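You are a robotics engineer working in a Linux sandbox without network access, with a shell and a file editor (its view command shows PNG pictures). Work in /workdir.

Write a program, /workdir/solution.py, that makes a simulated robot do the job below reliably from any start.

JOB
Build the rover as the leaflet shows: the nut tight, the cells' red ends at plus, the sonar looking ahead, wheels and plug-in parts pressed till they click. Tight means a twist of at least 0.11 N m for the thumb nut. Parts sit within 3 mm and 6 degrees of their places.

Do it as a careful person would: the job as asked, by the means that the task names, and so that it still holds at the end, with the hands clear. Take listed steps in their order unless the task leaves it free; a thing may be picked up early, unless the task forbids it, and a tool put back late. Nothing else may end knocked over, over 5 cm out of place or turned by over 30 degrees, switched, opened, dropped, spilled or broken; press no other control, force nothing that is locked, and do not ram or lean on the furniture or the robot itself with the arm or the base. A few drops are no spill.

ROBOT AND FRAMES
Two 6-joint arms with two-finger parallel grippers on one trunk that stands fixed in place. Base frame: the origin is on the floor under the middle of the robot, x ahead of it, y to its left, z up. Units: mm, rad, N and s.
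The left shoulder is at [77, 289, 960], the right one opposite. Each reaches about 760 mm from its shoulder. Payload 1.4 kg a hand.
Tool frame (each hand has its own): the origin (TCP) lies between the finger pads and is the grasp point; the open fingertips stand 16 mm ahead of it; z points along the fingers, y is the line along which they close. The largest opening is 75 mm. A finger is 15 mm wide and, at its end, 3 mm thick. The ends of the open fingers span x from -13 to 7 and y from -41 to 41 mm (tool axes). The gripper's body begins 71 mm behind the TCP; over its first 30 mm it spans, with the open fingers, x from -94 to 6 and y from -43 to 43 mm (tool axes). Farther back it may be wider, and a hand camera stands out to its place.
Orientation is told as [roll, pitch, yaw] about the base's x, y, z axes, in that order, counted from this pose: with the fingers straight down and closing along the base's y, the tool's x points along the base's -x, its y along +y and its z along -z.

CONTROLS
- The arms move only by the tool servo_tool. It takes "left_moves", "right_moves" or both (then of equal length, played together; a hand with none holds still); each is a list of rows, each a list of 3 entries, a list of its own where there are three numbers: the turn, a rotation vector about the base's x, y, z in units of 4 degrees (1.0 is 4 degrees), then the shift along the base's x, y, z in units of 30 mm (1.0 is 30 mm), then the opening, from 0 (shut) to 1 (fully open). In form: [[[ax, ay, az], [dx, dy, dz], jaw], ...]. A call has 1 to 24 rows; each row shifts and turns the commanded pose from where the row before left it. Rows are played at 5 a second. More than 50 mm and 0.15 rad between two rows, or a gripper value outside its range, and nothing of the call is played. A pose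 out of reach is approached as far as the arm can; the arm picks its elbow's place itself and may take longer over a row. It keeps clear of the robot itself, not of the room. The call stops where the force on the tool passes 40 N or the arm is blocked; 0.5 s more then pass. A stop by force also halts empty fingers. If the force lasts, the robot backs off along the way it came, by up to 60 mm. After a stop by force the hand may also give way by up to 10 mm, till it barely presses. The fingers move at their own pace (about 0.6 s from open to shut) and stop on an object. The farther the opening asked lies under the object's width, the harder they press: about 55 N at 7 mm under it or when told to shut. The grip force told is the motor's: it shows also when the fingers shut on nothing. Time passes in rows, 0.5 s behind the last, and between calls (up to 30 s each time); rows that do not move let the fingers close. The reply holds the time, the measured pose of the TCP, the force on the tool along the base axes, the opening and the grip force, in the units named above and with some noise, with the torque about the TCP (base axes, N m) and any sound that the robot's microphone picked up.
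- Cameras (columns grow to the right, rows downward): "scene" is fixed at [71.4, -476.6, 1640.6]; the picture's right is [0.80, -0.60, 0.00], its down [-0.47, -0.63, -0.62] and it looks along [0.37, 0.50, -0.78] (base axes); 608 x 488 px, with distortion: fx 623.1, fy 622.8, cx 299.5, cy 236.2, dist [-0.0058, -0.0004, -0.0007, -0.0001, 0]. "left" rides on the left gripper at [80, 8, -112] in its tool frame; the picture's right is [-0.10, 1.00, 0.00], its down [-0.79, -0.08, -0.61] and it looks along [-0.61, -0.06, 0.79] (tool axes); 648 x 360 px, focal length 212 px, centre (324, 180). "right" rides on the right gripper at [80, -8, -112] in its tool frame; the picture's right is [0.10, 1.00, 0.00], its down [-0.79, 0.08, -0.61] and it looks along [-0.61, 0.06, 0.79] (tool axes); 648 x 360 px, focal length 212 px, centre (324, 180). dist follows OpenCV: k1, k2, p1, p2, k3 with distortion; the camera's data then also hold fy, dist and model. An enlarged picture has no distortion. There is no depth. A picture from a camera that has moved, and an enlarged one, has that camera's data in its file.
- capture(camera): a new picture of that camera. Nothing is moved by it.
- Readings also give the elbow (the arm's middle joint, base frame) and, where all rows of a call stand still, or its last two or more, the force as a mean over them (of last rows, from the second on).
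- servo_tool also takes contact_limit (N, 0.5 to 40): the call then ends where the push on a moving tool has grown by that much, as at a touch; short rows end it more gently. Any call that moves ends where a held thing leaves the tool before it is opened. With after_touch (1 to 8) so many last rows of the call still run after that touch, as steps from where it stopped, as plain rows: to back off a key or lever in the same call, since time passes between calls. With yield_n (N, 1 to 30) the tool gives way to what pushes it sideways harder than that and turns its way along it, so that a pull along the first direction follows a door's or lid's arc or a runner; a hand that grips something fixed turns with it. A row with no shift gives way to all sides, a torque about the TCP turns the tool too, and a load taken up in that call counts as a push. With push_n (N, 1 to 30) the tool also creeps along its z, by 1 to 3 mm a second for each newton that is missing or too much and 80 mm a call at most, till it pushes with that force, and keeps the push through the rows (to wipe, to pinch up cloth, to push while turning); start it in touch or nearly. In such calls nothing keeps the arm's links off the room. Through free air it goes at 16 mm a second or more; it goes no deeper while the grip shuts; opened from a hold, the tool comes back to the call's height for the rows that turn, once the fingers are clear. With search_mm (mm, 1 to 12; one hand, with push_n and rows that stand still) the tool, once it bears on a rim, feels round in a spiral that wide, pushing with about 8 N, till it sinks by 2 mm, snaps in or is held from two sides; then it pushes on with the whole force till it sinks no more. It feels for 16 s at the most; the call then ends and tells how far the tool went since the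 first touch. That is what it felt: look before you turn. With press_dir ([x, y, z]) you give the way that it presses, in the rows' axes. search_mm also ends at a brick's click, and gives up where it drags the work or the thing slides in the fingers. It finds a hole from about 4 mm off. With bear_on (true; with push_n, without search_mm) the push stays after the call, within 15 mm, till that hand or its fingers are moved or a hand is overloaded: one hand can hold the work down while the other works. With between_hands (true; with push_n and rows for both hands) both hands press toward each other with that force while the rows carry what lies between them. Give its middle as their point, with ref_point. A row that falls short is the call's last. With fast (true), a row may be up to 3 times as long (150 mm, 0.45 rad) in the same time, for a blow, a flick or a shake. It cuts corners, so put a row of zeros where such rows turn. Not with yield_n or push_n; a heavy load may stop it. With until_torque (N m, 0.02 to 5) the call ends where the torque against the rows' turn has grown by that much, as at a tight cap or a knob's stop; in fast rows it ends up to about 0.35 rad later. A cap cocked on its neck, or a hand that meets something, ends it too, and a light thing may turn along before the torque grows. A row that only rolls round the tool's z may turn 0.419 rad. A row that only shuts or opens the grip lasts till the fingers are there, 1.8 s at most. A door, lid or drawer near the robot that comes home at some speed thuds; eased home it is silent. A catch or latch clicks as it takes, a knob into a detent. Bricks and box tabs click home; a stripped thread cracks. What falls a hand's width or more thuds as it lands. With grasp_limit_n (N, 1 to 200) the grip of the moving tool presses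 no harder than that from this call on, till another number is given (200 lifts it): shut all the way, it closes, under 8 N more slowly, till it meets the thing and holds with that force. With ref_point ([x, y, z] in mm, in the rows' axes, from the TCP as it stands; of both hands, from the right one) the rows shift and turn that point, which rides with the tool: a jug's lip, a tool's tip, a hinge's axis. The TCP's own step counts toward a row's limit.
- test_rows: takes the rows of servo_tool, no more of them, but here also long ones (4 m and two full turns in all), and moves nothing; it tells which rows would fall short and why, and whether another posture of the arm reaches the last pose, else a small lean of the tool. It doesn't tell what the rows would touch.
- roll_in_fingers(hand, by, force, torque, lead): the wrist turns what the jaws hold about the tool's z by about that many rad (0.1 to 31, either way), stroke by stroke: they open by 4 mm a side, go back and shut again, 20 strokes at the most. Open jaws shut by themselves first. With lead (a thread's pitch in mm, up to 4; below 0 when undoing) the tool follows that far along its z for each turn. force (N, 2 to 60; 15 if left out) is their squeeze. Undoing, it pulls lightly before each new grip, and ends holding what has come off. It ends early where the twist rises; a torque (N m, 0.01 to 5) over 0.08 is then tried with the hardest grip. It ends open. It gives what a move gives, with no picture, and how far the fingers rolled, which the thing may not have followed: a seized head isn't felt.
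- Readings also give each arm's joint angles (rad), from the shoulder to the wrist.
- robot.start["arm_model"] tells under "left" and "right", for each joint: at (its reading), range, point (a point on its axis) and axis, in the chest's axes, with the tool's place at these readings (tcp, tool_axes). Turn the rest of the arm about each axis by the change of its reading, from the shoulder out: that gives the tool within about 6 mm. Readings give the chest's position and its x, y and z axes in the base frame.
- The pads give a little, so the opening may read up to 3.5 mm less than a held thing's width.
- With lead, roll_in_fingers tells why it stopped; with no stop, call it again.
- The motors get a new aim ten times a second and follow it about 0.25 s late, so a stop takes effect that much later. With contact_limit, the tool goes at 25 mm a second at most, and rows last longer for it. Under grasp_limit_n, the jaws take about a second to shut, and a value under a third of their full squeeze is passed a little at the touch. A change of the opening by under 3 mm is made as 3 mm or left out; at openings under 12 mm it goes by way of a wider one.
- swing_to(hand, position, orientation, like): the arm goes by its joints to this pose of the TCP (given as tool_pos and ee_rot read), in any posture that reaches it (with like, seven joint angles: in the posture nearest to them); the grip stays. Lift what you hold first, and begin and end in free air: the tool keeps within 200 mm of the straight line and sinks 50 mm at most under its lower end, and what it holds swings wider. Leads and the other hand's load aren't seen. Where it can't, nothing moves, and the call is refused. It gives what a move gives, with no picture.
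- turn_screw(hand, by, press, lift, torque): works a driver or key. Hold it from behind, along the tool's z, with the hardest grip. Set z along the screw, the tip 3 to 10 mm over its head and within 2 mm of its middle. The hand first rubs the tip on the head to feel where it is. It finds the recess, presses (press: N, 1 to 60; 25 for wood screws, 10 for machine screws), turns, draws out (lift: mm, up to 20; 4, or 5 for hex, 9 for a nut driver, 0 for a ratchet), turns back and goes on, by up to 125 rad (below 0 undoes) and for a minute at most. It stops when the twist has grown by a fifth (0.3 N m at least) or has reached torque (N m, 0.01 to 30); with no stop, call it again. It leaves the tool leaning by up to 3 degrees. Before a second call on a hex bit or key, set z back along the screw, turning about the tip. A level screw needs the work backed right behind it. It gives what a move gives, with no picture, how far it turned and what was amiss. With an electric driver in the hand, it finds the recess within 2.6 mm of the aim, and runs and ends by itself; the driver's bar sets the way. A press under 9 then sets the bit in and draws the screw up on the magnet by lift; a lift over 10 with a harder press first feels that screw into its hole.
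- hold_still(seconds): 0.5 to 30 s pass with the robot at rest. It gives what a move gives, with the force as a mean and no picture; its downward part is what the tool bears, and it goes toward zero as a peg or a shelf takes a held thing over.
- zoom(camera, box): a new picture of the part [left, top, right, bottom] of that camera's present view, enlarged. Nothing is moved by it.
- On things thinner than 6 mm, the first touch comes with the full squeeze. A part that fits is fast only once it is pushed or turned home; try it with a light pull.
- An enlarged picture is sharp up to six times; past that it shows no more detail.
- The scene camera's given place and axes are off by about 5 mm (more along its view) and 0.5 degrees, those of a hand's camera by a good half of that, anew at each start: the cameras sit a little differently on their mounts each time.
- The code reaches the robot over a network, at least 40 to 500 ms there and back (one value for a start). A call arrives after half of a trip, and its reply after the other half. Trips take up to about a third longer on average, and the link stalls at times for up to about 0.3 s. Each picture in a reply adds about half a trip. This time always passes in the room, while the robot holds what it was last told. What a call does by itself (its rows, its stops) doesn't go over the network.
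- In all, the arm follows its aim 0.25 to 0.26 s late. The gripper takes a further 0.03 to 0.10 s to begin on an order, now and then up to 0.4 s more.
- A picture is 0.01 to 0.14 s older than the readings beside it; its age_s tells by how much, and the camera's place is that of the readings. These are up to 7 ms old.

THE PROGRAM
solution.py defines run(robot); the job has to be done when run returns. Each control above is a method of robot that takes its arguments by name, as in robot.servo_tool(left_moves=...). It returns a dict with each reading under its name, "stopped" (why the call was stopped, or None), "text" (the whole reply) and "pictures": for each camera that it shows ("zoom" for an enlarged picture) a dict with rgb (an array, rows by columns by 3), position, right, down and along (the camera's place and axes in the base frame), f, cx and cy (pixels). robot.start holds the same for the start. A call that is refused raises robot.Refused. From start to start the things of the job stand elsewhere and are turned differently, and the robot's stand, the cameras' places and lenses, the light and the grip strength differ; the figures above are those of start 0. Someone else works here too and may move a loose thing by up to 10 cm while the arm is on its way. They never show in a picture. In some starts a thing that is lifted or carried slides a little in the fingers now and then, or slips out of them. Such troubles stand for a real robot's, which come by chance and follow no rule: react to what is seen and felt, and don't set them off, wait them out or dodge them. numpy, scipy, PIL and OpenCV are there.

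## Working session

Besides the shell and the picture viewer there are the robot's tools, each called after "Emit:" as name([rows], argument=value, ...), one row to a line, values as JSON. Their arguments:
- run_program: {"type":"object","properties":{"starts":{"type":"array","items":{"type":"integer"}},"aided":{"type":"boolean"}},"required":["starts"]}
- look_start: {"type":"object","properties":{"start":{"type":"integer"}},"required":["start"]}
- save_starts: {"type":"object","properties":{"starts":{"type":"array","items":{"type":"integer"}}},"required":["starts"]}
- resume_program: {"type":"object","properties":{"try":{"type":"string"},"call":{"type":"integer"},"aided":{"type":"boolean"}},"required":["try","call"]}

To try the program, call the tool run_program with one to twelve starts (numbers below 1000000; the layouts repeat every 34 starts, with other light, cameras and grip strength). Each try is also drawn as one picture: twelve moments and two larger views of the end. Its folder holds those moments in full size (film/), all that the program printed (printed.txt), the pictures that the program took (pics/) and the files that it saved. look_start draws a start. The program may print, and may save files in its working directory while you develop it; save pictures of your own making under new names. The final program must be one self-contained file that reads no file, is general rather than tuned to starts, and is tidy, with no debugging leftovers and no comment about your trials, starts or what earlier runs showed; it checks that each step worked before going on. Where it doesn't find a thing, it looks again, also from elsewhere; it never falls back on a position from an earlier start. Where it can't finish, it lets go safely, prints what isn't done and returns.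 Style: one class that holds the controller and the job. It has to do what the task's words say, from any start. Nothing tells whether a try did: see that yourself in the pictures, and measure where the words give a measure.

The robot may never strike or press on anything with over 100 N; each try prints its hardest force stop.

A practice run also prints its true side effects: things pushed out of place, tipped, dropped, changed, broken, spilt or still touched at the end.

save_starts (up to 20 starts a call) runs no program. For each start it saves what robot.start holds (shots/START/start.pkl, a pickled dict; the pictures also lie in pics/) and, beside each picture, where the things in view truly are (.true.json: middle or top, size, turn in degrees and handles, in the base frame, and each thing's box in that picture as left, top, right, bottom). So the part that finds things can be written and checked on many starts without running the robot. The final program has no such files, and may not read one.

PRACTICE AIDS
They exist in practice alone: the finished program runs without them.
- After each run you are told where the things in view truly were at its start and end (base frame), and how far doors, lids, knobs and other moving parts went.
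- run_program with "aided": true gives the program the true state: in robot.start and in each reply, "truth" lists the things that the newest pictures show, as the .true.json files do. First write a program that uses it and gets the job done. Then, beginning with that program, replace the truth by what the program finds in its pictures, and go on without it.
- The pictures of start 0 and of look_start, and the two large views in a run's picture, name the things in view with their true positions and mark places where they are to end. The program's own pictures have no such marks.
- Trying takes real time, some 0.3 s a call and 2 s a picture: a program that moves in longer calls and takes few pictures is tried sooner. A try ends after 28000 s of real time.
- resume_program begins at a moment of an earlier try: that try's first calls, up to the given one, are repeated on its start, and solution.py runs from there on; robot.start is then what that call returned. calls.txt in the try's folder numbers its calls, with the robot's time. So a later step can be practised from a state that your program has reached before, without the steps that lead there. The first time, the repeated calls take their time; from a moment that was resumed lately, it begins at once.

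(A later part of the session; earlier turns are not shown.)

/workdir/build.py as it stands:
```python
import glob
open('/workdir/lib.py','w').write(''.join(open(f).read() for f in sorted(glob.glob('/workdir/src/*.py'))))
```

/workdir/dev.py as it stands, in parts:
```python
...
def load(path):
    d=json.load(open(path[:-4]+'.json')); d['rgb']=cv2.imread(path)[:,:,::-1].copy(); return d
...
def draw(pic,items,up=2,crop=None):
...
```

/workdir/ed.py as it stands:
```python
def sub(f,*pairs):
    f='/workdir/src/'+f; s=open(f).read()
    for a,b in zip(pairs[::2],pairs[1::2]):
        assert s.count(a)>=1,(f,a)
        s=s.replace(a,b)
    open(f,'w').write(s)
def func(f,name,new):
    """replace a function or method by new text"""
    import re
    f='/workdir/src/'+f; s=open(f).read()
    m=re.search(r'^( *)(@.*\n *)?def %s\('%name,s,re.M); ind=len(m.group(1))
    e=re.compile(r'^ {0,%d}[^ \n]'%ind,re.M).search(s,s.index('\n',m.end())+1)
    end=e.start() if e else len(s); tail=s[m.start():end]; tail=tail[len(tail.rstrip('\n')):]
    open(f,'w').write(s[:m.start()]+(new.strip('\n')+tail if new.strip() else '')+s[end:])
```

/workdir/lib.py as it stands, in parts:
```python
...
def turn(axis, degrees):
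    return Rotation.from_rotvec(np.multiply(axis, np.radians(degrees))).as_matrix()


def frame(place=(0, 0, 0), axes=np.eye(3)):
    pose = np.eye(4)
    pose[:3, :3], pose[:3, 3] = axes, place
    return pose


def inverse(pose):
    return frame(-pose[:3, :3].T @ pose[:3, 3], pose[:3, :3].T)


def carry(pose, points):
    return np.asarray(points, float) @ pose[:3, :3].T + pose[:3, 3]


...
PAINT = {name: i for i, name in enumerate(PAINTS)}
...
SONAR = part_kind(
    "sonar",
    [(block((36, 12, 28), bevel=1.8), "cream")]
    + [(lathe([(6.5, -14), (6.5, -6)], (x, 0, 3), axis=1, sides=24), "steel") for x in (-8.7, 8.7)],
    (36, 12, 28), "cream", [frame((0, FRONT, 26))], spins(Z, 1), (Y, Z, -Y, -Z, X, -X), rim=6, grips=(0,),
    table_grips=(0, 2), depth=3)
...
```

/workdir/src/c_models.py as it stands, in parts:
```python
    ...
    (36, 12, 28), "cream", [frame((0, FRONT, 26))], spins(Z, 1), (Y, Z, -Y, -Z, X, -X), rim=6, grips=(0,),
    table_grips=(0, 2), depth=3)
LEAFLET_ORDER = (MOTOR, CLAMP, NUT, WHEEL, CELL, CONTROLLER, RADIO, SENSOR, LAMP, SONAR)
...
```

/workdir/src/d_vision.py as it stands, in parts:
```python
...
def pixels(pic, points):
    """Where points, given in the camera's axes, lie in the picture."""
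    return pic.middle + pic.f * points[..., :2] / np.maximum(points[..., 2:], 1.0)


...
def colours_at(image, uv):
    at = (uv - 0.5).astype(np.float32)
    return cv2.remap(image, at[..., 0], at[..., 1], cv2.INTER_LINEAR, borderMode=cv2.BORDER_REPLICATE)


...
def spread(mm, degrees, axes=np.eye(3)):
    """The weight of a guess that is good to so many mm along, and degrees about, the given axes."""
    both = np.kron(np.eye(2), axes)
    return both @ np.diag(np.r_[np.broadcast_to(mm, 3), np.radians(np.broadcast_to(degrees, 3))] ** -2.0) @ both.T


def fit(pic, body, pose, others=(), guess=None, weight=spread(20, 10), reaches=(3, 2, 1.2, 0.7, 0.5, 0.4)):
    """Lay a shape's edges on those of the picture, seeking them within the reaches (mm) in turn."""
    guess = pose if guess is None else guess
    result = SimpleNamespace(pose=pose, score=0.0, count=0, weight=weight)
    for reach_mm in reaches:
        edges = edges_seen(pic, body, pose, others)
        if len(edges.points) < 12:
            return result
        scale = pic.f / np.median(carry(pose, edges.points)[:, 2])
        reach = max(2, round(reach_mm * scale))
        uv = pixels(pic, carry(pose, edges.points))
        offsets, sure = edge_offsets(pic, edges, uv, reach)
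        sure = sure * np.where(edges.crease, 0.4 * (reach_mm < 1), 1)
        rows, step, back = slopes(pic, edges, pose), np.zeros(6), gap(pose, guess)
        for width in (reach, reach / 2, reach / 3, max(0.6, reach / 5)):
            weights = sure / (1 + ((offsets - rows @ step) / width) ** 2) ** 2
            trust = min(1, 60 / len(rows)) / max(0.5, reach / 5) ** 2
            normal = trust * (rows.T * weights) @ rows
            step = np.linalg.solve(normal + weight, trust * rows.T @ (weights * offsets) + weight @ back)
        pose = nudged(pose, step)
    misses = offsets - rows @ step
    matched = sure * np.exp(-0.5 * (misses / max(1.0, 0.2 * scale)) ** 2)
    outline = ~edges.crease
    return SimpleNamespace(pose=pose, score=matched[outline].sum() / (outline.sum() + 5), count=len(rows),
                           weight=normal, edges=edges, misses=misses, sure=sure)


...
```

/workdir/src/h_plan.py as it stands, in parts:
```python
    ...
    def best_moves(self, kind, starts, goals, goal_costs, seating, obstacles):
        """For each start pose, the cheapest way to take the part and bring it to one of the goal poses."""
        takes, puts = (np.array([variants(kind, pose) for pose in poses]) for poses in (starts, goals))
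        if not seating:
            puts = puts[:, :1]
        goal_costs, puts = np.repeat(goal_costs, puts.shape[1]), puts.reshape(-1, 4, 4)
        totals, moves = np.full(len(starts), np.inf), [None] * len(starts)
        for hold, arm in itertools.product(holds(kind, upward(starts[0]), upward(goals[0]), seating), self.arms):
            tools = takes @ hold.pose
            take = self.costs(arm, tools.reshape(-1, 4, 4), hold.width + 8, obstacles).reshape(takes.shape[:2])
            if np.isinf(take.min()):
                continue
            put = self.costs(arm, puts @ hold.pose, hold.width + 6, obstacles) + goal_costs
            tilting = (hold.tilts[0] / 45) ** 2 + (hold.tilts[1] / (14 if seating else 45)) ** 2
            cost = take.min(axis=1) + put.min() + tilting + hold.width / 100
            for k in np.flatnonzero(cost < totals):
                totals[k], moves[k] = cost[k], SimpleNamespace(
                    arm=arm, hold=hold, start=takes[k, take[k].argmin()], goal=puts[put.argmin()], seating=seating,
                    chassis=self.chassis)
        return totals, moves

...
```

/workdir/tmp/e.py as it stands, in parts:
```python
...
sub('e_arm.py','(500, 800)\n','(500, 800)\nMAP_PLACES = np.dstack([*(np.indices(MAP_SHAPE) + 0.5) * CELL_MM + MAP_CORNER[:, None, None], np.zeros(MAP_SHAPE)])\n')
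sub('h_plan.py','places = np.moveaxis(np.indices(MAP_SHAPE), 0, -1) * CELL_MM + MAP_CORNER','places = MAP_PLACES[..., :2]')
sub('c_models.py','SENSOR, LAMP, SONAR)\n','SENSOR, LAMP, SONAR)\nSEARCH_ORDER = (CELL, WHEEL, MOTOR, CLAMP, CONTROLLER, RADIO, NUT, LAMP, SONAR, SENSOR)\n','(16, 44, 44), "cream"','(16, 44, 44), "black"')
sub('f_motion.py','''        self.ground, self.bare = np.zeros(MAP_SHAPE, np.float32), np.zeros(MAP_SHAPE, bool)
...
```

```bash
cd /workdir && python3 - <<'E'
from ed import *
sub('h_plan.py','hold.width + 6, obstacles)','hold.width + (2 if seating else 8), obstacles)')
sub('c_models.py','table_grips=(0, 2), depth=3)','table_grips=(0, 2), depth=1)')
E
python3 build.py; export OMP_NUM_THREADS=1; python3 t14.py $(seq 0 2 33) > tmp/a.txt & python3 t14.py $(seq 1 2 33) > tmp/b.txt; wait; sort -n tmp/a.txt tmp/b.txt | sed 's/otor://g;s/heel://g;s/cell://g;s/nsor://g;s/ller://;s/adio://;s/drag//;s/ t[0-9]//'
```

```text
0 [380. 110.] -89 -otor - nut  l 19/19 l r18 lamp:l  nut:l [11 64] ll ll [35, 36] l l r r rrr rl lamp:rl onar:ll 6s
1 [380. 100.] -89 -lamp -nsor  l 12/12 l r18 lamp:l  nut:l [11 64] l l12 [34, 34] l l r l rr ll lamp:ll onar:rl 4s
2 [380. 100.] -89  l 17/17 l r18 lamp:l  nut:l [11 64] l l [34, 36] l l rl r rr ll lamp:rrl onar:rl 5s
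3 [400. 190.] 89  l 15/15 l l lamp:l  nut:ll [11 63] ll l24 [36, 32] l24 l12 l rl rl rll lamp:rrl onar:rl 7s
4 [380. 100.] -89 -cell -cell  l 12/12 l r18 lamp:l12  nut:ll [11 64] l l [36, 36] r l l r rll ll lamp:FAIL(6s) onar:rl 10s
5 [ 380. -110.] 90 -nsor -ller -lamp  r 34/34 r r lamp:l  nut:ll [11 62] l l18 [36, 36] l l18 r r rrr lr lamp:rl onar:rr 7s
6 [390.  80.] -80 -otor - nut  l 15/15 l12 r24 lamp:l  nut:l [11 57] l l [36, 27] l l r r rrr rll lamp:rl onar:rl 6s
7 [380. 100.] -89  l 8/8 l r18 lamp:l  nut:l [11 64] l l [34, 36] l l r r rll lrr lamp:ll onar:rll 6s
8 [380. -80.] -89 -nsor  l 9/9 r12 r18 lamp:l18  nut:lr [11 51] l12 lr [36, 36] l l r18 r rll rr lamp:rlr onar:rl 7s
9 [ 370. -110.] -89 -onar  r 3/3 r r lamp:r  nut:r [11 51] l12 lr [36, 34] l l18 r r rll rr lamp:rrr onar:rl 6s
10 [380. 100.] -89  l 5/5 l l lamp:ll  nut:l [11 64] l l [36, 34] l l r18 r lll lr lamp:rl onar:rl 4s
11 [380. 100.] -89 -nsor  l 6/6 l l lamp:ll  nut:ll [11 64] l l [36, 34] l l r r llr rl lamp:rll onar:rl 8s
12 [380. 110.] -89 -otor - nut -ller  l 17/17 r18 l24 lamp:l  nut:l [11 64] l l [35, 36] l l l r ll lrr lamp:rl onar:rl 5s
13 [350.  60.] -89 -ller  l 10/10 l r lamp:l  nut:l [11 51] l l [36, 36] l l l l rl rr lamp:rll onar:rrl 6s
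14 [339. -85.] -100  r 1/1 r r lamp:r12  nut:lr [11 57] l l24 [30, 36] l l r r ll ll lamp:rr onar:FAIL 7s
15 [380. 100.] -89  l 5/5 l l lamp:l  nut:l [11 64] l l [36, 32] l l l r rr ll lamp:ll onar:rrl 4s
16 [ 360. -100.] -89 -ller  r 7/7 r r18 lamp:r  nut:r [11 51] l r24 [36, 36] l l12 r r rr rl lamp:rr onar:rl 3s
17 [380. -80.] -100 -otor  r 11/11 r r lamp:r  nut:lr [11 57] l12 lr [31, 36] l l r r rll rr lamp:rr onar:rl 5s
18 [ 350. -130.] -89  r 3/3 r r lamp:l24  nut:FAIL(5s) [11 46] l12 r18 [35, 36] l12 r18 r r ll rr lamp:rrr onar:rlr 10s
19 [388.  87.] -89 -onar  l 1/1 l l lamp:l  nut:l [11 64] l l [35, 36] l l rr r rr rl lamp:rl onar:rrl 5s
20 [380. 100.] -89 -otor  r 20/20 l r18 lamp:l  nut:l [11 64] l l [35, 36] l l r r rll ll lamp:rll onar:rl 5s
21 [380. 100.] -89 -otor  l 22/22 l r18 lamp:l  nut:ll [11 64] l l [35, 36] l l r r rll rrr lamp:rl onar:rl 7s
22 [380. -80.] -89 -ller  l 4/4 r l18 lamp:l18  nut:lr [11 51] l12 lr [36, 36] l l r FAIL(5s) rll rrr lamp:rrr onar:rrr 13s
23 [380. 100.] -89  l 14/14 l r18 lamp:l  nut:ll [11 64] l l [35, 36] l l r r24 FAIL(5s) rl lamp:rll onar:rl 9s
24 [380. 100.] -89 -adio -onar  l 12/12 l r18 lamp:l  nut:l [11 64] ll ll [35, 34] l l r l rll lll lamp:rll onar:ll 8s
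25 [380.  80.] -89  l 8/8 l r12 lamp:l  nut:l [11 51] ll ll [36, 36] l l r r24 rr FAIL(5s) lamp:rl onar:rll 9s
26 [ 380. -110.] 89 -nsor -lamp  r 15/15 r r lamp:l  nut:ll [11 62] l l18 [36, 36] lr lr r r rrr rrr lamp:rl onar:rrr 8s
27 [380. -80.] -89  r 4/4 r12 r18 lamp:l18  nut:lr [11 51] l12 lr [34, 36] l l l r rll rr lamp:rr onar:rr 5s
28 [ 380. -100.] -89  r 10/10 r r12 lamp:r12  nut:lr [11 51] l12 lr [36, 34] l l18 r r rll rr lamp:rr onar:rr 5s
29 [ 380. -110.] -89  r 4/4 r12 r lamp:r  nut:rr [11 51] l12 lr [35, 36] l12 l18 FAIL(5s) FAIL(5s) rll rlr lamp:rlr onar:rr 16s
30 [ 400. -160.] 89  r 8/8 l12 r lamp:r18  nut:rr [11 43] lr lr [36, 36] lr lr r r rrr rr lamp:rll onar:rr 7s
31 [380. 110.] 89 -otor -nsor -adio  l 41/41 l r lamp:l  nut:rr [11 63] l l [36, 36] l l r18 rl lll rl lamp:rr onar:ll 7s
32 [ 380. -100.] -89 -otor -nsor -ller -onar  r 15/15 l18 r lamp:l24  nut:lr [11 51] l12 lr [36, 34] l l18 r r lrl rrr lamp:rlr onar:rlr 10s
33 [380. 100.] -89 -otor  r 25/25 l r18 lamp:l  nut:ll [11 64] ll ll [35, 36] l l r r rr rl lamp:rl onar:rrl 6s
```

```bash
cd /workdir && cat runs/037_start26/solution.py; grep -v part runs/037_start26/printed.txt | cut -c1-120 | head -50; cat runs/034_start26/solution.py | tail -22
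```

```text
import sys; sys.path.insert(0,'/workdir')
from devbot import *
@guarded
def run(robot):
    b,fresh=builder(robot,Dev); b.quiet=('twist','part'); b.heard=''
    p=[p for p in b.parts if p.kind is NUT][0]; arm=b.arms[1]
    b.swing(arm,b.motors(arm))
    R=(inverse(b.chassis@p.seat)@b.tool(arm))[:3,:3]; a0=np.degrees(np.arctan2(R[1,1],R[0,1]))-90
    poses=np.array([p.seat @ frame((0, 0, -2), turn(Z, a0-a) @ DOWN) @ frame(-TIP) for a in range(0,41,10)])
    def many():
        t=[]
        for _ in range(4): b.send([(arm,[])],1); t.append(b.reading['right_moment'][2])
        return np.array(t)
    b.follow(arm,solve(arm,b.chassis@poses)[0],1); print('free',many(),(b.command(arm)-b.motors(arm))[5]); b.follow(arm,solve(arm,b.chassis@poses[::-1])[0],1); print('back',many())
    for sq in (10,14,20):
        b.twist=lambda arm:(many(),(b.command(arm)-b.motors(arm))[5].round(3),b.reading['right_grasp_force'])
        print(sq,b.stroke(arm,p,poses,sq),b.heard,'h %.1f'%b.see_nut(arm,p),b.chassis[:2,3],np.degrees(np.arctan2(b.chassis[1,0],b.chassis[0,0])).round(1))
    del b.twist; checkpoint(b,'tight')
    for sq in (30,45):
        b.twist=lambda arm:(many(),(b.command(arm)-b.motors(arm))[5].round(3),b.reading['right_grasp_force'])
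        print(sq,b.stroke(arm,p,poses,sq),b.heard,'h %.1f'%b.see_nut(arm,p),b.chassis[:2,3],np.degrees(np.arctan2(b.chassis[1,0],b.chassis[0,0])).round(1))
from /workdir/runs/034_start26/ck_336_674.8.pkl 675.0
free [0.04 0.01 0.01 0.02] 0.010917184913370959
back [-0.02 -0.01 -0.03 -0.02]
10 (array([0.09, 0.11, 0.09, 0.06]), np.float64(0.011), 8.4)  h -1.2 [451.51 -72.97] 102.3
14 (array([0.09, 0.09, 0.08, 0.1 ]), np.float64(0.014), 10.0)  h -1.1 [451.72 -72.32] 102.4
20 (array([0.12, 0.07, 0.05, 0.1 ]), np.float64(0.013), 17.7)  h -1.2 [451.36 -72.7 ] 102.2
CK 383 tight
30 (array([0.17, 0.09, 0.13, 0.12]), np.float64(0.016), 30.9)  h -1.1 [450.54 -70.71] 100.9
45 (array([0.25, 0.23, 0.16, 0.1 ]), np.float64(0.021), 40.4)  h -1.1 [450.53 -69.27] 99.6
import sys; sys.path.insert(0,'/workdir')
from devbot import *
@guarded
def run(robot):
    b,fresh=builder(robot,Dev); b.quiet=('part',)
    arm=b.arms[1]; p=arm.load
    b.relax(arm); b.let_go(arm,30)
    arm,poses,brace=b.plan_strokes(p)
    b.hold_down(b.partner(arm),brace)
    arm.opening=38.
    b.route(arm,solve(arm,shifted(b.chassis@poses[0],30*Z))[0],2)
    checkpoint(b,'held')
    for k in range(16):
        t=b.stroke(arm,p,poses,10)
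        print('   h %.1f'%b.see_nut(arm,p),b.chassis[:2,3],np.degrees(np.arctan2(b.chassis[1,0],b.chassis[0,0])).round(1))
        if k%4==3: checkpoint(b)
```

```bash
cd /workdir && python3 - <<'E'
from ed import *
sub('d_vision.py','''    return SimpleNamespace(pose=pose, score=matched[outline].sum() / (outline.sum() + 5), count=len(rows),
                           weight=normal, edges=edges, misses=misses, sure=sure)''','''    return SimpleNamespace(pose=pose, score=matched[outline].sum() / (outline.sum() + 5), count=len(rows),
                           weight=normal, metal=np.sum((matched - 0.4)[edges.inner == PAINT["steel"]]))''',
'''result = SimpleNamespace(pose=pose, score=0.0, count=0, weight=weight)''','''result = SimpleNamespace(pose=pose, score=0.0, count=0, weight=weight, metal=0.0)''')
E
python3 build.py; cat > t20.py <<'E'
from devbot import *
import dev
L=pickle.load(open('runs/042_start26/log.pkl','rb')); ims=[]
for name,pose,d in L[:5]:
    pic=SimpleNamespace(**d); pic.rgb=pic.rgb.astype(np.float32); loc=inverse(pic.pose)@pose
    if name=='sonar':
        for T in (loc,loc@frame(axes=turn(Y,180))):
            r=fit(pic,SONAR.shape,T,[],weight=spread(1,2),reaches=(0.7,0.5)); print(r.score,r.count,r.metal); ims.append(dev.draw(pic,[(SONAR.shape,r.pose)],2)[100:620,340:960])
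    else:
        s=np.sign(inverse(loc)[2,3]); g=np.array([[(x,y,13*s) for x in np.linspace(-4,4,9)] for y in np.linspace(-4,4,9)])
        print(s,np.percentile(colours_at(pic.rgb,pixels(pic,carry(loc,g))).mean(axis=-1),(15,90)))
cv2.imwrite('/tmp/m.png',np.vstack([np.hstack(ims[:2]),np.hstack(ims[2:])]))
E
OMP_NUM_THREADS=1 python3 t20.py
```

```text
0.8533505067025308 583 0.0
0.8533505067025307 583 0.0
0.5856364284827231 586 -12.981271721050302
0.5262816449269516 622 -26.81258776199827
1.0 [16.6  94.88]
-1.0 [21.49 23.05]
1.0 [18.98 20.65]
```

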